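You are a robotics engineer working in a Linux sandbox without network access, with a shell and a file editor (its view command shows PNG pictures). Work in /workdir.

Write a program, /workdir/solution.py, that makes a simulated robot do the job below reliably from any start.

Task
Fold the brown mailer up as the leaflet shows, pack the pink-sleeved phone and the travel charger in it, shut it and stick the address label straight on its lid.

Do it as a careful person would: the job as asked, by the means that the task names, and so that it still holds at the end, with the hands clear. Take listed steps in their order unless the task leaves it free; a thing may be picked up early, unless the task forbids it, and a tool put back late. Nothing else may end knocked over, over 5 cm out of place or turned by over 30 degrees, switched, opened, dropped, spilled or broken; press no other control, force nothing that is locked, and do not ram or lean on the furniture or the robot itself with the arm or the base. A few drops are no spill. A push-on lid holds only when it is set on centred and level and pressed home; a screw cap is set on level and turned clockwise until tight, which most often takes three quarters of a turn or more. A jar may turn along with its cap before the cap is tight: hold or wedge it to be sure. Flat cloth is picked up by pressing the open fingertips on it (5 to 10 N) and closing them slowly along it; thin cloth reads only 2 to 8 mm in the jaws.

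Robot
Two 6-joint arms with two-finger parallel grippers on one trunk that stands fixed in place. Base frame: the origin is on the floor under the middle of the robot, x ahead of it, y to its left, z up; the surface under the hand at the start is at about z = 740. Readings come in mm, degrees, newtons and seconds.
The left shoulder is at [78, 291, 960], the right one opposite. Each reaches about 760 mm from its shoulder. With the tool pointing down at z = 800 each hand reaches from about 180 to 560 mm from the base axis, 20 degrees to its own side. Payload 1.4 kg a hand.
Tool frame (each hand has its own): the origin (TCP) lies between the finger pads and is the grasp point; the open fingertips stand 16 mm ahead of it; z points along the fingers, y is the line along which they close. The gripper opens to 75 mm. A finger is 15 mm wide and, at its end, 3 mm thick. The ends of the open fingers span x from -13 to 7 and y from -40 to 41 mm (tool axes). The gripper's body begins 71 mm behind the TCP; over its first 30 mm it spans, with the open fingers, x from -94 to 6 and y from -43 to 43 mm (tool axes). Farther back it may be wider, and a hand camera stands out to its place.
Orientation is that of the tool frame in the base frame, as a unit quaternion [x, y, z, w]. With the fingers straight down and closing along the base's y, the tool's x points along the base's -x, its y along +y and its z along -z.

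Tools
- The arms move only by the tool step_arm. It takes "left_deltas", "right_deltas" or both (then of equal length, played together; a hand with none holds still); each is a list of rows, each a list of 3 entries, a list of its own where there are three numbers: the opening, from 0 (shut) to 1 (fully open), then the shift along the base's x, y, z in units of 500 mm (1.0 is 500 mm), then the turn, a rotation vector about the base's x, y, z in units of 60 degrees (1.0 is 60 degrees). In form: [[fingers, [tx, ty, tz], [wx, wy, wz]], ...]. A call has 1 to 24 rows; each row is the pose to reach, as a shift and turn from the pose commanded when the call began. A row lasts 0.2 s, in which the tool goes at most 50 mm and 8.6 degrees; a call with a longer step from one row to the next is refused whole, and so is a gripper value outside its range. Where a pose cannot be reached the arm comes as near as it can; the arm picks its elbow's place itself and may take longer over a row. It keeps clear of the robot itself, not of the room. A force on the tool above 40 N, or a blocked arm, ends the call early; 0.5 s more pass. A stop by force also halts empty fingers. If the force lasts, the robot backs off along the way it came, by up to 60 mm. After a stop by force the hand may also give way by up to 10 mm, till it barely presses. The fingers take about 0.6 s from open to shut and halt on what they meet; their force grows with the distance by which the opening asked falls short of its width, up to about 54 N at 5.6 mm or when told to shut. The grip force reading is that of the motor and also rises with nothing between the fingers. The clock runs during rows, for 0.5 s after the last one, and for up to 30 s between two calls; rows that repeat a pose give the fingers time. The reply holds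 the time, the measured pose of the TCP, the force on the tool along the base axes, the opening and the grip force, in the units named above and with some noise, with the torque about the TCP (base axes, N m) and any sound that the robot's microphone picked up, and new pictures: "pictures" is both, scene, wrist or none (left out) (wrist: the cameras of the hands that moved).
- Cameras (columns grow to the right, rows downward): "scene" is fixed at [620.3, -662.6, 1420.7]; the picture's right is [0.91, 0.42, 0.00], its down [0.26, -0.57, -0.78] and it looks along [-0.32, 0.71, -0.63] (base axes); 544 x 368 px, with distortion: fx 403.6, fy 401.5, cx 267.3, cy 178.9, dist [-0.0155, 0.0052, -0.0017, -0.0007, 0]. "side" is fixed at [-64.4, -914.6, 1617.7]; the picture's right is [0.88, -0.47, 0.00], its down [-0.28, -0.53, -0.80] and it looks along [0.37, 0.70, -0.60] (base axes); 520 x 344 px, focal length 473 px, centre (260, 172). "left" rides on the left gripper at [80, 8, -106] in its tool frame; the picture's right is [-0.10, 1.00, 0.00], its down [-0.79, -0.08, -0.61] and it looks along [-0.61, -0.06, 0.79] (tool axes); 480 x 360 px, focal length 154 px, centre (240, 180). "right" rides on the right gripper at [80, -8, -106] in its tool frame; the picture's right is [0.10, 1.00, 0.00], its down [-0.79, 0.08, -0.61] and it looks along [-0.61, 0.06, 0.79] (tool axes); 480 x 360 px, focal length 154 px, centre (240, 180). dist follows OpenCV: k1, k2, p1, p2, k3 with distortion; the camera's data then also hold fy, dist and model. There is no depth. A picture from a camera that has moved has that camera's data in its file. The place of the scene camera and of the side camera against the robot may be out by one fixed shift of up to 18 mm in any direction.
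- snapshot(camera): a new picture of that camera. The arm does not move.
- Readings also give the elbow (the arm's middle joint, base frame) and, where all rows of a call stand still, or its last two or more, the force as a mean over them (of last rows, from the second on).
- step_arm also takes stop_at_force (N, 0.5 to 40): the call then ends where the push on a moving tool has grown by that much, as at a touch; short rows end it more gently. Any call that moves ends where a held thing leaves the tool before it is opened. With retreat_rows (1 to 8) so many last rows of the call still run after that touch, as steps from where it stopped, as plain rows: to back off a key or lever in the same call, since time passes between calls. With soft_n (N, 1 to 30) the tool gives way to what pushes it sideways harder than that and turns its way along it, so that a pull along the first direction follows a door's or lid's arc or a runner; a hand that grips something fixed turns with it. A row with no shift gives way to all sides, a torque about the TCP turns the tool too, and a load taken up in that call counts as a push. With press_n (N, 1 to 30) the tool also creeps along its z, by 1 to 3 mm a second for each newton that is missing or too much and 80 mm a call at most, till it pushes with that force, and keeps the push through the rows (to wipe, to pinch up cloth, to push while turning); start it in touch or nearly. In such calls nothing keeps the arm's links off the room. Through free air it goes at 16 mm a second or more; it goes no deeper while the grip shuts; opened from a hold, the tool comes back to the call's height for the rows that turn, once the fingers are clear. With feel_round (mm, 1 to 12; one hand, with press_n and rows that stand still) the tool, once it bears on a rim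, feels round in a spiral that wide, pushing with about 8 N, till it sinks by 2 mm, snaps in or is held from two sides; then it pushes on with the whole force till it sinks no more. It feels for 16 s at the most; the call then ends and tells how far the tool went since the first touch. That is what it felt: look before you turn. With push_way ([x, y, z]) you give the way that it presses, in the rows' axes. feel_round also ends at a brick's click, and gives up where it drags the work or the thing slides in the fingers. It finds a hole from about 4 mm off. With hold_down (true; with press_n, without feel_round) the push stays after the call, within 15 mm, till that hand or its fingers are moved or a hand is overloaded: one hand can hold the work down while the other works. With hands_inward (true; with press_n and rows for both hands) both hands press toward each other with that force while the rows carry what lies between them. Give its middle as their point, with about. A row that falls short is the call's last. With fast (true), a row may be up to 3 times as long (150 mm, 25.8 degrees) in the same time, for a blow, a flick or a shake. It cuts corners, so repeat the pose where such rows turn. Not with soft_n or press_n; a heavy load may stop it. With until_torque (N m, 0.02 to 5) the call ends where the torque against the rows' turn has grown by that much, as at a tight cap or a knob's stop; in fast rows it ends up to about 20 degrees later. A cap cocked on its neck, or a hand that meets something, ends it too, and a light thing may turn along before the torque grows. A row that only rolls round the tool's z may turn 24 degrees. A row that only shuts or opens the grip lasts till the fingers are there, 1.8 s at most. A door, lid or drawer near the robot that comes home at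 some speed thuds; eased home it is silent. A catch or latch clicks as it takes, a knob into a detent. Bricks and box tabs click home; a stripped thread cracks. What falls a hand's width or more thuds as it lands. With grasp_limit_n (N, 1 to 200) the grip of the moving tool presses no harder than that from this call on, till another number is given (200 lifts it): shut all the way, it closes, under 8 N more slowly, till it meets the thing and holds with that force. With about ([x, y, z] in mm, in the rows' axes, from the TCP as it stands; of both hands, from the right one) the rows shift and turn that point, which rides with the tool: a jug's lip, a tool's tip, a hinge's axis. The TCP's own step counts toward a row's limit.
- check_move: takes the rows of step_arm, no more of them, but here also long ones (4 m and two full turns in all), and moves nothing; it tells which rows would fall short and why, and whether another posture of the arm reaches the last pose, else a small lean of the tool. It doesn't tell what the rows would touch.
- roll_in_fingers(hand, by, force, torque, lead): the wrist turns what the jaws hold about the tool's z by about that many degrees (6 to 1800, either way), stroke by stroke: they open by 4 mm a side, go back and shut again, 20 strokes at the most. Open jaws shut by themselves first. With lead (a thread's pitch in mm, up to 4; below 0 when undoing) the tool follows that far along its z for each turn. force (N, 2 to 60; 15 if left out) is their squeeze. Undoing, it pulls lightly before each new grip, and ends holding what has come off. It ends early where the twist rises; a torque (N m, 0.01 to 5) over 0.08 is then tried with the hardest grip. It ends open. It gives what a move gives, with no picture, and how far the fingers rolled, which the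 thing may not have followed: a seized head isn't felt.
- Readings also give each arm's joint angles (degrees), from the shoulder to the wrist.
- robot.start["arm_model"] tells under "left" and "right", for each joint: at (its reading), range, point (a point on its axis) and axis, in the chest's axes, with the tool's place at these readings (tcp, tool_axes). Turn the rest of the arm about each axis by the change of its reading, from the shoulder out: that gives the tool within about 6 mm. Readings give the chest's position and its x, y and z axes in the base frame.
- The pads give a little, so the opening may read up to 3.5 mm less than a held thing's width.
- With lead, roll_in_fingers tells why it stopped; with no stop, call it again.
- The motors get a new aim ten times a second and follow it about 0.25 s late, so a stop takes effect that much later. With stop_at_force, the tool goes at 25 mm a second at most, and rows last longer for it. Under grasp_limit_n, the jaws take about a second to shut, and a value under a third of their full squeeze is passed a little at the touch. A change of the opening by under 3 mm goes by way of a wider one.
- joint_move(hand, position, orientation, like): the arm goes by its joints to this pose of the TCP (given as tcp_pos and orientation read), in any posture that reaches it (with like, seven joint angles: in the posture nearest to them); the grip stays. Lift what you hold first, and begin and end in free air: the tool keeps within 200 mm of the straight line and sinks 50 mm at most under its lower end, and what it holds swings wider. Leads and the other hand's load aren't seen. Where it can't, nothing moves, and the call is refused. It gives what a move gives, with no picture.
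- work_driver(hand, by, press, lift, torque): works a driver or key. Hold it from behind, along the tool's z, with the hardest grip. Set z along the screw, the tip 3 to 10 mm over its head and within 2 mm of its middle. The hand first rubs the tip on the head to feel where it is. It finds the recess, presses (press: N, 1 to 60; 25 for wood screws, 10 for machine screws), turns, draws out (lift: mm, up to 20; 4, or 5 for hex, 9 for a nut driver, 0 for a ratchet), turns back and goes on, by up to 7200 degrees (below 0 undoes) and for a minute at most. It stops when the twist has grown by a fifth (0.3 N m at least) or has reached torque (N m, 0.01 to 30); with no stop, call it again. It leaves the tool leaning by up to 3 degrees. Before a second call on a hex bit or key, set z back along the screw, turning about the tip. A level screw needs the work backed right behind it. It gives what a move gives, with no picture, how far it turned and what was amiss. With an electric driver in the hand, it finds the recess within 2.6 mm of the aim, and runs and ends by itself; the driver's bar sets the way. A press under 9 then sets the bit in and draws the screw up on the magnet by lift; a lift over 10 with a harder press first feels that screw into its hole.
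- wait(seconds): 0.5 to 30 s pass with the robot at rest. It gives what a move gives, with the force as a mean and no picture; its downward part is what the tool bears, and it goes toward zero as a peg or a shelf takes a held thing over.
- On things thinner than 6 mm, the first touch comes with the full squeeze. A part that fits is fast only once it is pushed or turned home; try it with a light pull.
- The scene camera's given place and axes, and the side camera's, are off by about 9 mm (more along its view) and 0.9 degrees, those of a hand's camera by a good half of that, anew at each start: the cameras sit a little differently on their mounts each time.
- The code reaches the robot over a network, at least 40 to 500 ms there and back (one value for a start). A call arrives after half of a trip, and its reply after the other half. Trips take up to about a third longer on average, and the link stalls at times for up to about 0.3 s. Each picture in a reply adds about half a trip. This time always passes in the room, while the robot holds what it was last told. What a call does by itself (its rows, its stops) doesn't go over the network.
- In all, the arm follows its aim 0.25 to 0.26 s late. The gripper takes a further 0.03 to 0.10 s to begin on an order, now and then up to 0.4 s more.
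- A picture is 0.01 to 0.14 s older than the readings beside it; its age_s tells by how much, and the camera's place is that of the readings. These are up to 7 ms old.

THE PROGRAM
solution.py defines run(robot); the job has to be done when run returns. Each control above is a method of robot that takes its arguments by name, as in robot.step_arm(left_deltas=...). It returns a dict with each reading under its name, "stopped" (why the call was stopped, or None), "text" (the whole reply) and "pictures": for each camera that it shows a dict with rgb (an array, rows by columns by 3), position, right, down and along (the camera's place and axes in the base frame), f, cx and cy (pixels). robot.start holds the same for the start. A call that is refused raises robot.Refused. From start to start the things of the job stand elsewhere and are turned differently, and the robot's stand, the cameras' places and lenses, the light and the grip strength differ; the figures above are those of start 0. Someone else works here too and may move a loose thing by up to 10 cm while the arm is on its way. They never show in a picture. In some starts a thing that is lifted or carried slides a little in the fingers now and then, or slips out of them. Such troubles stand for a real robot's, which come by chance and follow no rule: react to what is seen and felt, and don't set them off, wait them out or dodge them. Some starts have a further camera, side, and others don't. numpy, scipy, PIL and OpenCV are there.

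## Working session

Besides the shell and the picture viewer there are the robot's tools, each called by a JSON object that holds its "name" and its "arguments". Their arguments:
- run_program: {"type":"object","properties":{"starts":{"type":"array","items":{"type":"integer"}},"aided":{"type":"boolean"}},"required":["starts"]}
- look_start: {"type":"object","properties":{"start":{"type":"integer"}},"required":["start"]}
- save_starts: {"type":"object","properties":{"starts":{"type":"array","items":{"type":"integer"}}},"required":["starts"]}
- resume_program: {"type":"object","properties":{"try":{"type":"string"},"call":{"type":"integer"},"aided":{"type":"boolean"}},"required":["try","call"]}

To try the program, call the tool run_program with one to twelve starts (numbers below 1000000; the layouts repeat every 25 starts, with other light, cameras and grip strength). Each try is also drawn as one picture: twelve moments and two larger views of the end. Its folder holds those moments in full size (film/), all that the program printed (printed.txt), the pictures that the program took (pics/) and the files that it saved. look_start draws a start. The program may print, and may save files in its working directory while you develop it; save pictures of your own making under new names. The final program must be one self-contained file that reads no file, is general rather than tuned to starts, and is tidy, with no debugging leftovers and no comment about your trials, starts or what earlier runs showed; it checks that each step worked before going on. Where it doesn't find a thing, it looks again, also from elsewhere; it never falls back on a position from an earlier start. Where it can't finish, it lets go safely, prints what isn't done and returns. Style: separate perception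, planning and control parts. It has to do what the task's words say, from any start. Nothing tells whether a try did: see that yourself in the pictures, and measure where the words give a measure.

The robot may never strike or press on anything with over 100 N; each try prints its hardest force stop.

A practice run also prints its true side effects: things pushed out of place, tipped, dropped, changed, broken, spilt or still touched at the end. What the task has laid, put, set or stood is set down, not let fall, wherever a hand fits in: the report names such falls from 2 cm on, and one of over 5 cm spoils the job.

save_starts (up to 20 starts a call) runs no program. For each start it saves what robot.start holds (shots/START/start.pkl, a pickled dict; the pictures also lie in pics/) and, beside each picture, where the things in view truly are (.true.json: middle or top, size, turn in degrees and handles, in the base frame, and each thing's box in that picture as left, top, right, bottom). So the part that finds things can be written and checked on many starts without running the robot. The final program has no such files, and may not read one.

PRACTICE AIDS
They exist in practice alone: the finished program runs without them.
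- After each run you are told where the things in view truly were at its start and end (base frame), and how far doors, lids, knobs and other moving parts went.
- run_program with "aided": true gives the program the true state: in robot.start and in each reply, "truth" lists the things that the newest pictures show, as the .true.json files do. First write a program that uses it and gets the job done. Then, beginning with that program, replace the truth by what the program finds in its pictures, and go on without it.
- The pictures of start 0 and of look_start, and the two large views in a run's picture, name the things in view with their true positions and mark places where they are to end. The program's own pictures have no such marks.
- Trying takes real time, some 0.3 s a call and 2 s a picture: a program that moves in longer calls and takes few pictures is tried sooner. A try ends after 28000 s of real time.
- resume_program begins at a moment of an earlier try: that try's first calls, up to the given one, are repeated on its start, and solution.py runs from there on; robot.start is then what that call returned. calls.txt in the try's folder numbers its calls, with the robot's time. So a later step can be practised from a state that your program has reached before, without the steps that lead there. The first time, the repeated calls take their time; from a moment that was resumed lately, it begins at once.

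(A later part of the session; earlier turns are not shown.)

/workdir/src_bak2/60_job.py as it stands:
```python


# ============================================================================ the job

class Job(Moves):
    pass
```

```bash
cd /workdir && cat src/50_bench.py src/60_job.py
```

```text
# ============================================================================ the bench

class Bench:
    """What is known about the things, how to find them, and how to get a hand about among them."""

    def __init__(self, robot):
        self.rig = Rig(robot)
        self.mailer = Mailer((400, 0, FACING_ROBOT))
        self.things = {}
        self.table = self.feeder = self.scene_pose = None

    def at(self, side, *where, gap=None, step=FAST, push=(0, 0, 0), **turns):
        """A stop for the hand on this side, given in the mailer's frame (see stance)."""
        pose = self.mailer.pose
        force = pose[:3, :3] @ (side * push[0], push[1], push[2])
        return Stop(pose @ stance(side, *where, **turns), gap, step, force)

    def router(self, side, gap=None):
        hand, other = self.rig[SIDE_HAND[side]], self.rig[SIDE_HAND[-side]]
        slabs = [Slab(frame, PANELS[name].outline, CARD) for name, frame in self.mailer.frames().items()]
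        if self.feeder is not None:
            slabs.append(block(self.feeder @ shift(0, -12, 0), FEEDER_SIZE[0], FEEDER_SIZE[1] + 24, FEEDER_SIZE[2]))
        return Router(hand, other, slabs, max(hand.gap, gap or 0), rz(FACING_ROBOT)[:3, :3] * (side, 1, 1))

    def travel(self, side, stop, *then, **options):
        """Bring a hand to a stop through free air, round whatever is in the way, and on through further stops."""
        if self.rig[SIDE_HAND[side]].astray:
            self.rig.anchor(SIDE_HAND[side])
        router = self.router(side, stop.gap)
        way = [stop._replace(pose=pose) for pose in router.route(stop.pose)]
        if router.lack > 3: print('   tight route', side, round(router.lack)) #dev
        self.rig.move({SIDE_HAND[side]: way + list(then)}, **options)

    def leeway(self, side, poses):
        """Degrees that the joints have to spare in these fingertip poses; less if the robot's stand is near."""
        hand = self.rig[SIDE_HAND[side]]
        q, least = hand.plan, np.inf
        for pose in poses:
            q, miss = hand.arm.reach(pose, q)
            if miss > 1:
                return -np.inf
            centres, radii = balls(hand.arm, q, 0)
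            least = min(least, np.abs(q - hand.arm.limits).min(), np.min(ROBOT_STAND.distance(centres) - radii) + 8)
        return least

    def park(self, *sides):
        """Bring hands to where they are out of the way and see the mailer."""
        for side in sides:
            pose = on_table(400, np.clip(self.mailer.place[1], -60, 170), FACING_ROBOT) @ stance(side, 210, -40, 150, 10, 5, 10)
            hand = self.rig[SIDE_HAND[side]]
            if hand.astray or np.abs(difference(pose, hand.goal)).max() > 20:
                self.travel(side, Stop(pose))

    def back_off(self):
        """After trouble: let go of the card and draw both hands back, up and apart."""
        def let_go(side, here):
            return [here] + [here._replace(gap=max(self.rig[SIDE_HAND[side]].gap, 26))] * 2

        def withdraw(side, here):
            return backed(here, 30)

        def part(side, here):
            return here._replace(pose=shift(0, -25 * side, 50) @ here.pose)

        for stage in (let_go, withdraw, part):
            for side, name in SIDE_HAND.items():
                with suppress(Trouble):
                    self.rig.move({name: stage(side, Stop(self.rig[name].pose, None, BRISK))})
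        for name in HANDS:
            self.rig.anchor(name)

    def lookouts(self, side):
        """Views of one hand's half of the table from one place after another."""
        for x, out, pitch in LOOKOUTS:
            self.travel(side, Stop(on_table(x, 0, FACING_ROBOT) @ stance(side, out, 0, 240, 0, pitch), OPEN))
            yield self.rig.look(SIDE_HAND[side])

    def search(self, kind, views=()):
        """Find the phone, the charger or the label in these views, or else from the lookouts."""
        side = 1 if kind is LABEL else -1
        for view in chain(views, self.lookouts(side), self.lookouts(-side)):
            fit = find_thing(view, kind)
            if fit:
                self.things[kind] = fit.model
                print('   found', kind.name, fit.model.place, fit.inliers, round(fit.score, 2)) #dev
                return fit.model
        raise Trouble(f"the {kind.name} is nowhere to be seen")

    def search_mailer(self):
        """Find the mailer wherever it lies: with the fixed camera, or else from the lookouts."""
        scene = self.rig.look("scene")
        if self.scene_pose is not None:
            scene.pose, scene.slack = self.scene_pose, scene.slack / 10
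        for view in chain([scene], self.lookouts(-1), self.lookouts(1)):
            fit = find_mailer(view, self.mailer)
            if fit:
                self.mailer = fit.model
                print('   found mailer', view.name, fit.model.place, fit.inliers) #dev
                return
        raise Trouble("the mailer is nowhere to be seen")

    def inspect(self, *choices):
        """Look at the mailer from both sides: where it lies, and which of each list of folds it shows."""
        for _ in range(3):
            self.park(-1, 1)
            views = [self.rig.look(name) for name in HANDS]
            fit = read_mailer(views, self.mailer, choices)
            tell_fit(self, fit) #dev
            if fit.inliers > 90 and fit.share > 0.7:
                self.mailer = fit.model
                return views
            self.search_mailer()
        raise Trouble("the mailer does not look as it should")

    def note_feeder(self, label):
        self.feeder = on_table(*label.place) @ shift(0, FEEDER_BEHIND, 0)

    def survey(self):
        """Find the things, learn each arm's errors from its views of the flat blank, and map the table."""
        x, out, pitch = LOOKOUTS[0]
        self.rig.move({name: Stop(on_table(x, 0, FACING_ROBOT) @ stance(side, out, 0, 240, 0, pitch), OPEN)
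                       for side, name in SIDE_HAND.items()})
        for _ in range(3):
            self.search_mailer()
            views = self.calibrate(1) + self.calibrate(-1)
            self.centre_on_arms(views)
            high = [next(self.lookouts(side)) for side in SIDE_HAND]
            fits = [Fit([view], self.mailer, (10, 10, 3)) for view in high]
            print('   check', [(f.model.place - self.mailer.place, f.inliers) for f in fits]) #dev
            if all(fit.inliers > 80 and np.abs(fit.model.place - self.mailer.place).max() < 5 for fit in fits):
                break
        else:
            raise Trouble("the arms' views of the blank do not agree")
        self.note_feeder(self.search(LABEL, high[1:]))
        goods = [self.search(kind, high[:1]) for kind in (PHONE, CHARGER)]
        scene = self.rig.look("scene")
        if align(scene, self.mailer) is not None:
            self.scene_pose = scene.pose
            views.append(scene)
        self.table = Table(views + high, self.mailer, goods)

    def calibrate(self, side):
        """Learn one arm's errors from its views of the flat blank; returns those views."""
        hand, sightings = self.rig[SIDE_HAND[side]], []

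        def sight(view):
            covariance = align(view, self.mailer) if view.name == hand.name else None
            if covariance is not None:
                sightings.append((view.q, view.read, view, covariance))
            return view

        overviews = map(sight, self.lookouts(side))
        if self.feeder is None:
            self.note_feeder(self.search(LABEL, overviews))
        else:
            next(overviews)
        middle = on_table(400, np.clip(work_line(self.feeder), -40, 50), FACING_ROBOT)
        for where in CALIBRATION_STANCES:
            self.travel(side, Stop(middle @ stance(side, *where), OPEN))
            sight(self.rig.look(hand.name))
        views = [view for _, _, view, _ in sightings]
        if len(views) >= 5:
            misses = hand.arm.calibrate(sightings, find_fingertips(views))
            hand.goal = hand.arm.tip(hand.plan)
            print('   misses', misses, hand.arm.errors) #dev
        self.travel(side, Stop(on_table(340, 0, FACING_ROBOT) @ stance(side, 210, 0, 240, 0, 14)))
        return views

    def centre_on_arms(self, views):
        """Shift all that is known so that the arms, not the fixed camera, stand where they are said to."""
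        offset = np.mean([hand.arm.errors[6:8] for hand in self.rig.hands.values()], axis=0)
        back = shift(*-offset, 0)
        self.mailer.place[:2] -= offset
        self.feeder = back @ self.feeder
        for hand in self.rig.hands.values():
            hand.arm.set_errors(hand.arm.errors - np.r_[np.zeros(6), offset, np.zeros(10)])
            hand.goal = back @ hand.goal
        for view in views:
            view.pose = back @ view.pose


# ============================================================================ the job

def angles(crease, *values):
    return [{crease: angle} for angle in values]


class Job(Moves):
    """The steps of the job. Each acts, looks whether it worked, and tries again if not."""

    def attempt(self, name, step):
        """Run a step; after trouble, leave the hands clear and say what went wrong."""
        try:
            step(self)
            return True
        except Trouble as trouble:
            print(f"could not {name}: {trouble}")
            self.back_off()
            return False

    def achieve(self, station, act, choices, done, tries=4):
        """Bring the mailer to a station and act on it till the pictures show that it is done."""
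        for _ in range(tries):
            if done(self.mailer.folds):
                break
            try:
                self.bring(station)
                act()
            except Trouble as trouble:
                print(f"trying again: {trouble}")
                self.back_off()
            self.inspect(*choices)
        if not done(self.mailer.folds):
            raise Trouble(f"the card did not stay folded in {tries} tries")

    def bring(self, station):
        """Slide the mailer to a station: in a cage while it is flat, later by its front wall."""
        goal = np.array(stations(self.table, self.feeder)[station], float)
        for attempt in range(9):
            place, flat = self.mailer.place, self.mailer.folds["front"] < 60
            leniency = 1 + 0.15 * attempt
            if np.linalg.norm(goal[:2] - place[:2]) < 10 * leniency and abs(wrap(goal[2] - place[2])) < 3.5 * leniency:
                return
            if flat:
                slide = Slide(self.table, place, goal)
                self.make_room(slide)
                cage, places = slide.first_stroke()
                print('   slide', cage, len(places), len(slide.places), places[-1:]) #dev
                if len(places) < 2:
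                    raise Trouble("the hands reach no two opposite corners of the blank")
                self.shove(cage, places)
            else:
                self.carry(-1 if goal[1] + place[1] > 150 else 1, goal)
            self.inspect()
        raise Trouble("the mailer does not follow the hands")

    def make_room(self, slide):
        """Put the phone and the charger aside if they lie where the blank is going to be."""
        places = stations(self.table, self.feeder)

        def needed(margin):
            return (slide.swept(margin) | footprint(Mailer(places["sides"]).outlines(), margin + 18)
                    | footprint(Mailer(places["back"]).outlines() + Mailer(places["ears"]).outlines(), margin + 4))

        for kind in (PHONE, CHARGER):
            if np.any(needed(10) & (paint([self.things[kind].outline()]) > 0)):
                self.put_aside(kind, needed(24))

    def put_aside(self, kind, taken):
        other = self.things[CHARGER if kind is PHONE else PHONE]
        places = parking_places(self.table, taken | footprint([other.outline()], 16), self.things[kind])
        if not self.transfer(kind, [Thing(kind, np.add(place, (0, 0, end))) for place in places[:4] for end in (0, 180)], LEANS, 50):
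            raise Trouble(f"the left hand does not reach the {kind.name}")

    def transfer(self, kind, goals, leans, height):
        """Move the phone or the charger to the first of these places that the left hand can take it to."""
        for _ in range(6):
            thing = self.things[kind]
            options = ((grasp, goal) for grasp in grasps(kind, leans) if self.can_grasp(thing, grasp)
                       for goal in goals if self.can_grasp(goal, grasp))
            grasp, goal = next(options, (None, None))
            if grasp is None:
                return False
            try:
                self.travel(-1, Stop(shift(0, 0, 70) @ thing.pose @ grasp, OPEN))
                if self.look_again(kind):
                    self.pick(self.things[kind], grasp)
                    self.put(goal, grasp, height)
                    self.things[kind] = goal
                    self.look_again(kind)
                    return True
            except Trouble as trouble:
                print(f"trying again: {trouble}")
                self.recover(kind, grasp)
        raise Trouble(f"the {kind.name} could not be moved")

    def can_grasp(self, thing, grasp):
        return self.leeway(-1, [shift(0, 0, z) @ thing.pose @ grasp for z in (0, 70)]) > 5

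    def look_again(self, kind):
        """Find a thing anew from where the hand for it is; tells whether it lies about where it was thought to."""
        view, thing = self.rig.look("right" if kind is LABEL else "left"), self.things[kind]
        fit = Fit([view], thing, (8, 8, 6), reaches=(10, 6, 3, 3))
        print('   again', kind.name, fit.model.place - thing.place, fit.inliers, round(fit.share, 2), round(fit.found, 2)) #dev
        if fit.inliers > 40 and fit.share > 0.8:
            self.things[kind] = fit.model
            return True
        self.search(kind, [view])
        return False

    def recover(self, kind, grasp):
        """After trouble with the phone or the charger: put it back if it is still held, and look for it."""
        if abs(self.rig["left"].gap - kind.size[1]) < 4:
            with suppress(Trouble):
                self.put(self.things[kind], grasp, CARRY_HEIGHT)
        self.back_off()
        self.search(kind)

    def fold_front(self):
        self.achieve("front", lambda: self.raise_front(1),
                     [angles("front", 0, 15, 26, 40, 55, 70, 85), angles(("front_ear", 1), -28, -14, 0, 20, 35)],
                     lambda folds: folds["front"] > 68)

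    def fold_back(self):
        self.achieve("back", lambda: self.raise_back(1),
                     [angles("back", 0, 12, 24, 40, 52, 66, 76, 85), angles(("back_ear", 1), -7, 20, 35)],
                     lambda folds: folds["back"] > 74)

    def fold_ears(self):
        for wall, side in (("front", -1), ("front", 1), ("back", 1), ("back", -1)):
            ear = (wall + "_ear", side)
            self.achieve("ears", lambda: self.fold_ear(side, wall), [angles(ear, *range(-25, 96, 15))],
                         lambda folds: folds[ear] > 68)

    def fold_sides(self):
        for side in (-1, 1):
            def roll():
                self.roll_side(side)
                self.press_home(side)

            creases = [(name, side) for name in ("outer", "top", "inner")]
            states = [dict(zip(creases, folds)) for folds in ((0, 0, 0), (20, 0, 0), (45, 0, 0), (50, 45, 10), (52, 52, 65), (90, 90, 90))]
            self.achieve("sides", roll, [states], lambda folds: folds["outer", side] > 80)

    def packed(self, kind):
        """Whether a thing lies in the mailer and leaves room for the wings and the tuck flap."""
        corners = apply(inv(self.mailer.pose), self.things[kind].outline())
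        return bool(np.all(np.abs(corners[:, :2]) < (WING_U - 5, HALF_V - 9)))

    def pack(self):
        """Lay the phone in the middle of the mailer and the charger on it."""
        for kind, foot in ((PHONE, CARD), (CHARGER, CARD + PHONE.size[2])):
            for _ in range(4):
                if self.packed(kind):
                    break
                self.bring("packing")
                place = (*apply(self.mailer.pose, (0, -1, 0))[:2], self.mailer.place[2])
                goals = [Thing(kind, np.add(place, (0, 0, end)), foot) for end in (0, 180)]
                if not self.transfer(kind, goals, LEANS[:1], CARRY_HEIGHT):
                    self.put_aside(kind, footprint(self.mailer.outlines(), 40))
                self.inspect()
                print('   packed', kind.name, apply(inv(self.mailer.pose), self.things[kind].pose[:3, 3]), wrap(self.things[kind].place[2] - self.mailer.place[2], 180)) #dev
            if not self.packed(kind):
                raise Trouble(f"the {kind.name} does not lie in the mailer")

    def fold_wings(self):
        for side in (1, -1):
            self.achieve("lid", lambda: self.fold_wing(side), [angles(("wing", side), 0, 25, 50, 70, 92)],
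                         lambda folds: folds["wing", side] > 75)

    def shut(self):
        def close():
            self.crank_tuck(1)
            self.shut_lid(-1)

        states = [{"back": back, "lid": lid, "tuck": tuck} for back, lid, tuck in
                  ((85, 0, 0), (85, 0, 38), (88, 22, 50), (89, 35, 55), (90, 51, 47), (90, 70, 90), (90, 90, 90))]
        self.achieve("lid", close, [states], lambda folds: folds["lid"] > 82)

    def take_label(self):
        """Draw the label off the feeder; returns the turns of the hand that holds it."""
        def reach(turns):
            return self.leeway(1, [label.pose @ label_stance(v, z, 50, *turns) for v, z in ((-58, 40), (-41, -9), (0, 85))])

        for _ in range(4):
            label = self.search(LABEL)
            turns = next((turns for turns in LABEL_TURNS if reach(turns) > 7), max(LABEL_TURNS, key=reach))
            print('   label turns', turns, reach(turns)) #dev
            for _ in range(3):
                if turns[1] < 0 and self.mailer.place[2] < -68:
                    self.swing_box(-62 - self.mailer.place[2])
                    self.inspect()
            self.travel(1, Stop(label.pose @ label_stance(-58, 40, 50, *turns), 50))
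            if self.look_again(LABEL):
                self.peel_label(self.things[LABEL], turns)
                if not shows(self.rig.look("right"), self.things[LABEL]):
                    return turns
        raise Trouble("the label does not come off the feeder")

    def find_label_on_lid(self):
        """The label's place in the mailer's frame: u, v and its turn."""
        views = self.inspect()
        label = Thing(LABEL, (*apply(self.mailer.pose, (LABEL_U, 0, 0))[:2], self.mailer.place[2]), LID_TOP)
        fit = Fit(views, label, (12, 12, 8), reaches=(12, 7, 4, 3))
        if fit.inliers < 50:
            raise Trouble("the label is not on the lid")
        place = (*apply(inv(self.mailer.pose), fit.model.pose[:3, 3])[:2], wrap(fit.model.place[2] - self.mailer.place[2]))
        print('   label on lid', np.array(place), fit.inliers, fit.share) #dev
        return place

    def stick_label(self):
        self.lay_label(self.take_label()[1:])
        self.wipe_label(LABEL_U, 0)
        u, v, askew = self.find_label_on_lid()
        if np.hypot(u - LABEL_U, v) > 6:
            self.wipe_label(u, v)
            self.park(-1)
        if abs(askew) > 10:
            raise Trouble("the label sits askew")

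    STEPS = [("find the things", Bench.survey), ("fold up the front wall", fold_front), ("fold up the back wall", fold_back),
             ("fold in the ears", fold_ears), ("fold the side walls", fold_sides), ("pack the phone and the charger", pack),
             ("fold the lid's wings", fold_wings), ("shut the lid", shut), ("stick on the label", stick_label)]


def run(robot):
    job = Job(robot)
    for number, (name, step) in enumerate(Job.STEPS):
        if not any(job.attempt(name, step) for _ in range(2)):
            print("Not done: " + "; ".join(name for name, _ in Job.STEPS[number:]) + ".")
            return
    print("The mailer is folded, packed, shut and labelled.")
```

```bash
cd /workdir && cat src/40_plan.py src/45_route.py src/dev.py src/x31.py mk.py
```

```text
# ============================================================================ planning

UPRIGHT = np.array([[0, -1, 0, 0], [-1, 0, 0, 0], [0, 0, -1, 0], [0, 0, 0, 1.0]])
FINGER = 4.0                # half the thickness of the shut fingertips
FACING_ROBOT = -90.0        # the mailer's yaw with its front wall toward the robot
CARRY_HEIGHT = 95.0         # of the fingertips, to take a thing over the walls
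SHOULDERS = np.array([(78, 291), (78, -291)])


def stance(side, u, v, z, heading=0.0, pitch=0.0, roll=0.0, finger=0.0):
    """Fingertip pose in the mailer's frame, given as for its right side and mirrored for the left.

    Upright, the fingers point down and close along u, with the camera toward the front. Roll leans
    the hand outward, pitch leans it to the front, heading turns it so that it looks inward.
    The point given lies `finger` mm from the middle toward the outer finger.
    """
    return (shift(side * u, v, z) @ rz(side * heading) @ rx(pitch) @ ry(side * roll)
            @ shift(-side * finger, 0, 0) @ UPRIGHT)


def label_stance(v, z, gap, lean, heading, pitch):
    """Fingertip pose that leans toward -v and has the tip of its lower finger at (v, z)."""
    return shift(0, v, z) @ rx(lean) @ shift(0, gap / 2, 0) @ stance(1, 0, 0, 0, heading, pitch)


LABEL_TURNS = [(25, 90, 0), (20, 90, 0), (25, -90, 0), (16, 90, 0), (25, -90, -15), (16, -90, -15)]


def turns_of(pose):
    """Heading, pitch and roll (see stance) of a hand turned this way from upright."""
    return Rotation.from_matrix(pose[:3, :3]).as_euler("ZXY", degrees=True)


LOOKOUTS = [(340, 210, 14), (420, 320, 14), (300, 340, 0), (470, 170, 20)]      # x, distance to the side, pitch
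CALIBRATION_STANCES = [        # u, v, z, heading, pitch, roll
    (170, 20, 90, 10, -5, 45), (90, 70, 60, -10, -10, 40), (30, -10, 80, 0, 20, 5), (70, -60, 60, 55, 15, 10),
    (120, -20, 70, 85, -15, -10), (100, -90, 70, 35, 20, 35), (130, -40, 120, -15, 10, 0),
]


def work_line(feeder):
    """The y at which the mailer is folded: in the middle, but with room for a hand between it and the feeder."""
    return max(-10.0, apply(feeder, rectangle(*FEEDER_SIZE[:2]))[:, 1].max() + 300)


class Swing:
    """A spot on a panel's outer face (right side of the mailer) as one crease is folded."""

    def __init__(self, panel, x, y, crease, folds=None):
        self.panel, self.spot, self.crease, self.folds = panel, shift(x, y, -CARD / 2), crease, folds or {}

    def frame(self, angle):
        """The spot's frame: y points away from the panel's crease, z the way that it folds."""
        return Mailer((0, 0, 0), {**self.folds, self.crease: angle}).frames(np.eye(4))[self.panel] @ self.spot

    def point(self, angle, out=0.0, behind=0.0):
        return apply(self.frame(angle), (0, out, -behind))

    def behind(self, angle, turns, depth, clear=0.0):
        """Where the shut fingertips are when they reach `depth` past this spot of an edge and bear on the panel."""
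        frame, axis = self.frame(angle), -stance(1, 0, 0, 0, *turns)[:3, 2]
        normal = frame[:3, 2]
        axis = unit(axis - min(0, axis @ normal) * normal)
        return frame[:3, 3] - depth * axis - (FINGER + clear) * unit(normal - (normal @ axis) * axis)

    def force(self, angle, inward, onward):
        return self.frame(angle)[:3, :3] @ (0, -inward, onward)


def rest_angle(fold):
    """Where a crease springs back to after it was folded this far."""
    return max(0.0, 0.56 * (fold - 8))


def sweep(start, end, step=10.0):
    return np.linspace(start, end, int(np.ceil(abs(end - start) / step)) + 1)


def side_folds(total):
    """The three creases of the right side wall once its inner panel has turned by `total` in all."""
    return {(name, 1): float(np.clip(total - 90 * k, 0, 90)) for k, name in enumerate(("outer", "top", "inner"))}


TUCK_SPOT = 36.0            # how far from its crease the fingertip bears on the tuck flap
LID_MOMENT, TUCK_MOMENT = 200.0, 185.0      # N mm at which these creases give way


def tuck_force(lid, tuck, lid_share, tuck_share):
    """Force along and onto the tuck flap that bends the lid's crease and its own by these shares of their strength."""
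    onto = tuck_share * TUCK_MOMENT / TUCK_SPOT
    along = (lid_share * LID_MOMENT - onto * (TUCK_SPOT + LID * cosd(tuck))) / (LID * sind(tuck))
    return np.array([0, np.clip(along, -0.6 * onto, 0.6 * onto), onto])


BLANK_MIDDLE = np.array([0.0, 53.0, 0.0])       # the flat blank turns in the least room about this point
SEATS = np.array([(152, -63, 1, -1), (152, 63, 1, 1), (105, 119, 1, 0.35), (87.5, 224, 0.8, 0.6), (0, -109, 0, -1)])
SEAT_PAIRS = [(0, 1), (0, 2), (0, 3), (1, 4), (2, 4), (3, 4)]


def seat_pose(side, place, seat, out=0.0):
    """Pose of the shut fingertips on the table in a corner of the blank, or this far out of it."""
    x, y, _ = apply(on_table(*place), (*(seat[:2] + out * unit(seat[2:])), 0))
    return on_table(x, y, FACING_ROBOT) @ stance(side, 0, 0, 0, -48, 8)


class Slide:
    """A way for the flat blank, in small stages, past all that must stay put and within both hands' reach.

    The hands lead the blank in a cage: one fingertip in each of two opposite corners of its outline.
    """

    CAGES = [(SEATS[a] * (s, 1, s, 1), SEATS[b] * (-s, 1, -s, 1))[::order]
             for a, b in SEAT_PAIRS for s in (-1, 1) for order in (-1, 1)]

    def __init__(self, table, start, goal):
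        self.danger = ramp(table.room, 30, 0) ** 2
        self.within = [(np.linalg.norm(GRID - shoulder, axis=-1) < 494) & (GRID[..., 0] > max(table.edge + 15, 295))
                       for shoulder in SHOULDERS]
        short = wrap(goal[2] - start[2])
        angles = [short] + [short - np.copysign(360, short)] * int(abs(short) > 130)
        self.places = min((self._way(start, goal, angle) for angle in angles), key=lambda way: way[0])[1]

    def _fits(self, cage, yaw):
        """Where the blank's middle may lie for the hands to reach this cage."""
        tips = [apply(rz(yaw), (*seat[:2], 0) - BLANK_MIDDLE)[:2] for seat in cage]
        left, right = (np.roll(area, -np.round(tip / CELL).astype(int), (0, 1)) for area, tip in zip(self.within, tips))
        return left & right & (tips[0][1] - tips[1][1] > 170)

    def _way(self, start, goal, angle):
        first, last = (cells(apply(on_table(*place), BLANK_MIDDLE)) for place in (start, goal))
        aside = np.sum(((GRID - GRID[tuple(last)] + (12, 0)) / (70, 200)) ** 2, axis=-1)
        steps = np.array([(i, j) for i in range(-5, 6) for j in range(-5, 6)])
        yaws = start[2] + np.linspace(0, angle, int(max(abs(angle) / 10, np.abs(first - last).max() / 4)) + 2)
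        costs = [np.full(aside.shape, 1e6)]
        costs[0][tuple(first)] = 0
        for before, yaw in zip(yaws, yaws[1:]):
            held = np.any([self._fits(cage, before) & self._fits(cage, yaw) for cage in self.CAGES], axis=0)
            risk = cv2.filter2D(self.danger, -1, stencil([o - BLANK_MIDDLE for o in FLAT_BLANK], yaw))
            costs.append(cv2.erode(costs[-1], np.ones((11, 11))) + 1 + aside + 3000 * risk
                         + 10 * cv2.blur(1.0 - held, (7, 7)))
        way = [last]
        for cost in costs[-2::-1]:
            way.append(min(way[-1] + steps, key=lambda cell: cost[tuple(cell)] + 0.004 * np.sum((cell - way[-1]) ** 2)))
        places = [(*(GRID[tuple(cell)] - apply(rz(yaw), BLANK_MIDDLE)[:2]), yaw) for cell, yaw in zip(way[::-1], yaws)]
        return costs[-1][tuple(last)], np.array([start] + places[1:-1] + [(*goal[:2], yaws[-1])])

    def swept(self, margin):
        """The cells that the blank or a fingertip comes near."""
        tips = [seat_pose(1, place, seat * (side, 1, side, 1), 6) for place in self.places for seat in SEATS for side in (-1, 1)]
        return (footprint([outline for place in self.places for outline in Mailer(place).outlines()], margin)
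                | footprint([apply(tip, rectangle(4, 4)) for tip in tips], margin + 24))

    def first_stroke(self):
        """The cage in which the blank gets farthest, and the places that it passes."""
        def stages(cage):
            fits = [self._fits(cage, p[2])[tuple(cells(apply(on_table(*p), BLANK_MIDDLE)))] for p in self.places]
            return (fits + [False]).index(False)

        cage = max(self.CAGES, key=stages)
        return cage, self.places[:stages(cage)]


def stations(table, feeder):
    """The mailer's place for each part of the work: where the hands reach it and have room."""
    line = work_line(feeder)
    x = next((x for x in (400, 392, 385) if table.room[paint(Mailer((x, line, -80)).outlines()) > 0].min() > 12), 378)
    y = max(min(line, 45), line - 53)
    return {"front": (max(x, table.edge + 78), line, -80), "back": (min(x, 388), line, -100),
            "ears": (400 - max(0, y - 50) / 15, y, -90 + np.clip((y - 45) / 8, 0, 9)), "sides": (400, line, -90),
            "packing": (400, 20, -65), "lid": (400, 20, -90)}


def grasps(kind, leans=((5, 0),)):
    """Fingertip poses, in a thing's own frame, that take it across its width from either end."""
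    return [rz(end) @ stance(-1, 0, 0, kind.size[2] - 11, 90, pitch, roll) for pitch, roll in leans for end in (0, 180)]


LEANS = sorted(((pitch, roll) for pitch in (5, 20, 35, 50) for roll in (0, -12, 12, -24, 24)), key=lambda l: l[0] + 3 * abs(l[1]))


def parking_places(table, taken, thing):
    """Places clear of the `taken` cells where the left hand can leave a thing, the handiest first."""
    free = ((table.room > 16) & (GRID[..., 0] > table.edge + 12) & ~taken).astype(np.float32)
    span = np.linalg.norm(GRID - SHOULDERS[0], axis=-1)
    cost = np.abs(span - 350) + 0.3 * np.abs(GRID[..., 1] - thing.place[1]) + 2 * np.maximum(90 - table.room, 0)
    places = []
    for yaw in range(-180, 0, 15):
        crowded = 1 - cv2.filter2D(free, -1, stencil([rectangle(thing.kind.size[0] + 8, 84)], yaw))
        total = cost + 5000 * crowded + 1e4 * (GRID[..., 1] < 100)
        places.append((total.min() + abs(yaw + 135) / 3, (*GRID[np.unravel_index(total.argmin(), total.shape)], yaw)))
    return [place for _, place in sorted(places)]


def footprint(polygons, margin):
    return cv2.distanceTransform((paint(polygons) == 0).astype(np.uint8), cv2.DIST_L2, 5) * CELL <= margin


FINGER_BALLS = np.array([(-2, 5, 5), (-8, 20, 10), (-10, 40, 13), (-32, 43, 13),       # x, height above the tip, radius
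                         (-8, 66, 16), (-34, 66, 16), (-60, 66, 16), (-86, 68, 16)], float)
WRIST_BALLS = np.array([(x, y, -102, 25) for x in (-80, -48, -16) for y in (-22, 22)]
                       + [(-48.5, 0, -140, 34), (-48.5, 0, -184, 34), (40, 0, -135, 12), (83, 0, -135, 18)])
MARGIN = 18.0


def balls(arm, q, gap):
    """Centres and radii of balls that cover the gripper, its camera, the wrist and the forearm."""
    read, joints, _ = arm.chain(q)
    tip = arm.tip(q)
    joints = apply(tip @ inv(read @ TIP), joints)
    x, height, radius = FINGER_BALLS.T
    local = np.vstack([np.c_[x, s * (gap / 2 + 0.6 * radius), -height, radius] for s in (-1, 1)] + [WRIST_BALLS])
    hub = apply(tip, (-48.5, 0, -184))
    links = [hub + d * unit(joints[4] - hub) for d in (45, 72)] + list(np.linspace(joints[3], joints[2], 6)[:4])
    return np.vstack([apply(tip, local[:, :3]), links]), np.r_[local[:, 3], [34] * len(links)]


class Slab:
    """An obstacle: a convex outline in the x-y plane of a frame, with a thickness."""

    def __init__(self, frame, outline, thickness):
        self.into, self.half = inv(frame), thickness / 2
        self.corners = cv2.convexHull(np.array(outline, np.float32)[:, :2].copy())[:, 0].astype(float)
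        self.edges = np.roll(self.corners, -1, axis=0) - self.corners

    def distance(self, points):
        local = apply(self.into, points)
        rays = local[:, None, :2] - self.corners
        share = np.clip(np.sum(rays * self.edges, -1) / np.sum(self.edges ** 2, -1), 0, 1)
        across = np.linalg.norm(rays - share[..., None] * self.edges, axis=-1).min(1)
        inside = (self.edges[:, 0] * rays[..., 1] >= self.edges[:, 1] * rays[..., 0]).all(1)
        above = np.abs(local[:, 2]) - self.half
        return np.where(inside, np.maximum(above, -across), np.hypot(across, np.maximum(above, 0)))


def block(pose, length, width, height):
    """A box that stands on the plane of this pose."""
    return Slab(pose @ shift(0, 0, height / 2), rectangle(length, width), height)


ROBOT_STAND = block(shift(0, 0, 0), 2 * STAND_FRONT, 1000, 850)


class Router:
    """Finds one hand a way through free air, as straight pieces in the space of its joints."""

    DETOURS = [(0, 0, 0), (0, 0, 45), (0, -45, 20), (60, 0, 20), (50, -60, 40), (0, -100, 40), (110, -70, 30), (60, -140, 50)]

    def __init__(self, hand, other, slabs, gap, axes):
        self.offsets = np.array(self.DETOURS) @ axes.T
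        self.hand, self.arm, self.slabs, self.gap = hand, hand.arm, slabs + [ROBOT_STAND], gap
        self.other = balls(other.arm, other.q, other.gap)

    def clearance(self, q):
        centres, radii = balls(self.arm, q, self.gap)
        gaps = [slab.distance(centres) for slab in self.slabs] + [centres[:, 2] - TABLE_Z - 20]
        gaps.append((np.linalg.norm(centres[:, None] - self.other[0], axis=-1) - self.other[1]).min(1) - 10)
        return float(np.min(np.array(gaps) - radii))

    def samples(self, a, b):
        way = difference(self.arm.tip(b), self.arm.tip(a))
        return np.linspace(a, b, int(max(np.linalg.norm(way[:3]) / 18, np.abs(b - a).max() / 5)) + 2)

    def detours(self, q):
        """Joint angles that put the hand a little above, before or beside where it is at q."""
        found = [self.arm.solve(shift(*offset) @ self.arm.tip(q), q) for offset in self.offsets]
        return [q for q, miss in found if miss < 15]

    def route(self, goal):
        """Poses that lead to the goal, keeping MARGIN clear or no less than at either end."""
        start = self.hand.plan
        end, miss = self.arm.reach(goal, start)
        if miss > 3:
            raise Trouble(f"the {self.hand.name} hand cannot reach {np.round(goal[:3, 3])}")
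        ends = [(q, self.clearance(q)) for q in (start, end)]
        known = {}

        def lack(a, b):
            key = (a.tobytes(), b.tobytes())
            if key not in known:
                known[key] = max(min([MARGIN] + [room - 2 + 0.8 * np.abs(q - at).max() for at, room in ends])
                                 - self.clearance(q) for q in self.samples(a, b))
            return known[key]

        ways = [(start, a, b, end) for a in self.detours(start) for b in self.detours(end)]
        ways.sort(key=lambda way: np.linalg.norm(np.diff(way, axis=0)[:, :5], axis=1).sum())
        best, least = ways[0], np.inf
        for way in ways:
            worst = max(lack(*way[:2]), lack(*way[2:]))
            worst = max(worst, lack(*way[1:3])) if worst < least else worst
            if worst < least:
                best, least = way, worst
            if least <= 0:
                break
        self.lack = least
        poses = []
        for a, b in zip(best, best[1:]):
            if np.abs(b - a).max() > 0.5:
                poses += [self.arm.tip(q) for q in self.samples(a, b)[::-2][::-1] if np.abs(q - a).max() > 0.1]
        return poses[:-1] + [goal]


import pickle, base64, zlib, time
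np.set_printoptions(precision=1,suppress=True,linewidth=200)
QUIET=()
import builtins,sys as _sys
def print(*a,**k):
    if 'DRY' in globals(): return builtins.print(*a)
    with open('log.txt','a') as f: builtins.print(*a,file=f)
    if str(a[0]).startswith(('trying','Traceback','calls','could not','done')): builtins.print(' '.join(map(str,a))[-330:])
class Spy:
    def __init__(s,robot):
        s.r=robot;s.start=robot.start;s.Refused=robot.Refused;s.log=[];s.truth={};s.n=N0;s.tag='';s.rig=None;s.shown={};s.all=False;s.note('start',{},robot.start)
    def note(s,f,k,o):
        for t in (o.get('truth') or []): s.truth[t['name']]=t;t['n']=s.n
        s.log.append(dict(f=f,n=s.n,tag=s.tag,o=o))
    def __getattr__(s,f):
        def call(**k):
            s.n+=1;o=getattr(s.r,f)(**k);s.note(f,k,o)
            extra=[l for l in o['text'].split('\n') if l and not l.startswith(('stops so','t:','left_','right_','chest','left joints','right joints','truth','picture'))]
            if extra and f!='snapshot': print('  #%d'%s.n,f,' / '.join(extra)[:220])
            return o
        return call
    def box(s):
        b=s.truth['brown mailer'];return [*b['centre'][:2],b['yaw']]
    def angles(s):
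        sh=lambda n:''.join(w[0] for w in n.split()[2:]) if n!='brown mailer lid' else 'lid'
        b=s.truth.get('brown mailer',{})
        w='%.0f,%.0f,%.0f %.0f t%s '%(*b['centre'],b['yaw'],b.get('tilt'));old=s.shown.get('box');s.shown['box']=w
        return (w if w!=old else '')+' '.join('%s=%.0f'%(sh(n),t['now']) for n,t in s.truth.items() if 'now' in t and t.get('n')==s.n and (s.all and abs(t['now'])>2 or abs(t['now']-s.shown.get(n,0))>1.5) and not s.shown.update({n:t['now']}))
def checkpoint(job,name):
    r=job.rig.robot;job.rig.robot=None;job.rig.heard=''
    def plain(x):
        if isinstance(x,Kind): return ('@K',x.name)
        if isinstance(x,dict): return {plain(k):plain(v) for k,v in x.items()}
        if isinstance(x,Table): return ('@','Table',dict(x.__dict__,room=np.minimum(x.room,255).astype(np.uint8)))
        if type(x).__module__==Rig.__module__ and hasattr(x,'__dict__') and not isinstance(x,tuple): return ('@',type(x).__name__,plain(x.__dict__))
        return x
    pickle.dump(dict(n=r.n,job=plain(job),truth=r.truth),open(f'cp_{name}.pkl','wb'));job.rig.robot=r
    print('CP',name,r.n)
def restore(spy,state=None):
    def build(x):
        if isinstance(x,dict): return {build(k):build(v) for k,v in x.items()}
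        if isinstance(x,tuple) and len(x)==2 and isinstance(x[0],str) and x[0]=='@K': return globals()[x[1].upper()]
        if isinstance(x,tuple) and len(x)==3 and isinstance(x[0],str) and x[0]=='@':
            o=object.__new__(globals()[x[1]]);o.__dict__.update(build(x[2]));return o
        return x
    d=pickle.loads(state or zlib.decompress(base64.b64decode(STATE)));job=build(d['job']);job.rig.robot=spy;spy.truth=d['truth']
    for h in job.rig.hands.values(): h.astray=True
    if getattr(job,'table',None): job.table.room=job.table.room.astype(np.float32)
    if not hasattr(job,'feeder'): t=spy.truth['label feeder'];job.feeder=on_table(*t['centre'][:2],t['yaw']);job.things={};job.table=None
    return job
def tell(job,tag,*names,pic=None):
    r=job.rig.robot;r.tag=tag
    if QUIET and tag not in QUIET: return
    r.all=bool(pic)
    if pic: [r.snapshot(camera=c) for c in pic.split()]
    B=inv(job.mailer.pose);s=tag
    for h in names:
        H=job.rig[h];s+=f' {h[0]}{apply(B,H.place)} e{B[:3,:3]@(H.place-H.goal[:3,3])} F{B[:3,:3]@H.force} g{H.gap:.0f}'
    x=''
    for sd in ('left','right'):
        o,p,q=[r.truth.get(f'brown mailer {sd} {n}',{}).get('now',0) for n in ('outer wall','wall top','inner wall')]
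        if o+p+q>230 and names and names[0]==sd and getattr(job,'tabs',0): x+=' TAB u%.2f z%.2f'%(98.2+58.1*cosd(o)+6.8*cosd(o+p)+59*cosd(o+p+q),1.5+58.1*sind(o)+6.8*sind(o+p)+59*sind(o+p+q))
    print(' '.join(s.replace('[ ','[').split()),'|',r.angles()+x)
    r.log[-1]['tips']={h:(job.rig[h].pose,job.rig[h].gap) for h in HANDS}
NAMES={'front':'front wall','back':'back wall','lid':'lid','tuck':'tuck flap'}
for sd,w in SIDE_HAND.items(): NAMES.update({('front_ear',sd):w+' front ear',('back_ear',sd):w+' back ear',('wing',sd):w+' lid wing',('outer',sd):w+' outer wall',('top',sd):w+' wall top',('inner',sd):w+' inner wall'})
def tell_fit(job,fit):
    r=job.rig.robot;m=fit.model;s='FIT#%d %s in%d sh%.2f fo%.2f '%(r.n,m.place,fit.inliers,fit.share,fit.found);r.log[-1]['fit']=(m.place.copy(),dict(m.folds),job.mailer.place.copy(),dict(job.mailer.folds))
    if r.truth: s+='d%s '%(m.place-r.box())
    for k,a in m.folds.items():
        t=r.truth.get('brown mailer '+NAMES[k],{}).get('now',a)
        if abs(a-t)>4 or abs(a-job.mailer.folds[k])>7: s+='%s=%.0f(%.0f) '%(''.join(w[0] for w in NAMES[k].split()),a,t)
    print(' '.join(s.split()))
def steps(job,first,last=99):
    for k,(name,step) in enumerate(Job.STEPS):
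        if first<=k<=last: print('==',name,'t=%.0f'%(time.time()-T0));ok=any(job.attempt(name,step) for _ in range(2));assert ok;checkpoint(job,str(k))
T0=time.time()
def cheat(job):
    job.mailer.place[:]=job.rig.robot.box()
def sync(job,*hands):
    if 'DRY' in globals(): return
    for h in hands or HANDS: job.rig.anchor(h)
    job.rig.robot.snapshot(camera='scene');cheat(job)
def run(robot):
    spy=Spy(robot);t=time.time()
    try: experiment(restore(spy) if STATE else Job(spy),spy)
    except Exception:
        import traceback;e=_sys.exc_info();print('Traceback',*[f'{f.name}:{f.lineno}' for f in traceback.extract_tb(e[2])],repr(e[1]))
    pickle.dump(spy.log,open('log.pkl','wb'));print('calls',spy.n,'real %.0f'%(time.time()-t))
def experiment(job,r):
    steps(job,0 if not STATE else 1)
import sys,glob,pickle,zlib,base64
# mk.py EXP [RUN CP]: build solution.py from the modules, the dev harness and an experiment
src=''.join(open(f).read() for f in sorted(glob.glob('src/[0-9]*.py')))
if sys.argv[1]!='final':
    st,n='',0
    if len(sys.argv)>2:
        r=sys.argv[2].split('_');d=sorted(glob.glob(f'runs/{int(r[0]):03d}_*{r[1] if r[1:] else ""}'))[0];b=open(f'{d}/cp_{sys.argv[3]}.pkl','rb').read();st=base64.b64encode(zlib.compress(b)).decode();n=pickle.loads(b)['n'];print('resume',d[5:],n)
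    src+=open('src/dev.py').read()+f'\nSTATE="{st}"\nN0={n}\n'+open(f'src/{sys.argv[1]}.py').read()
compile(src,'solution.py','exec');open('solution.py','w').write(src)
```

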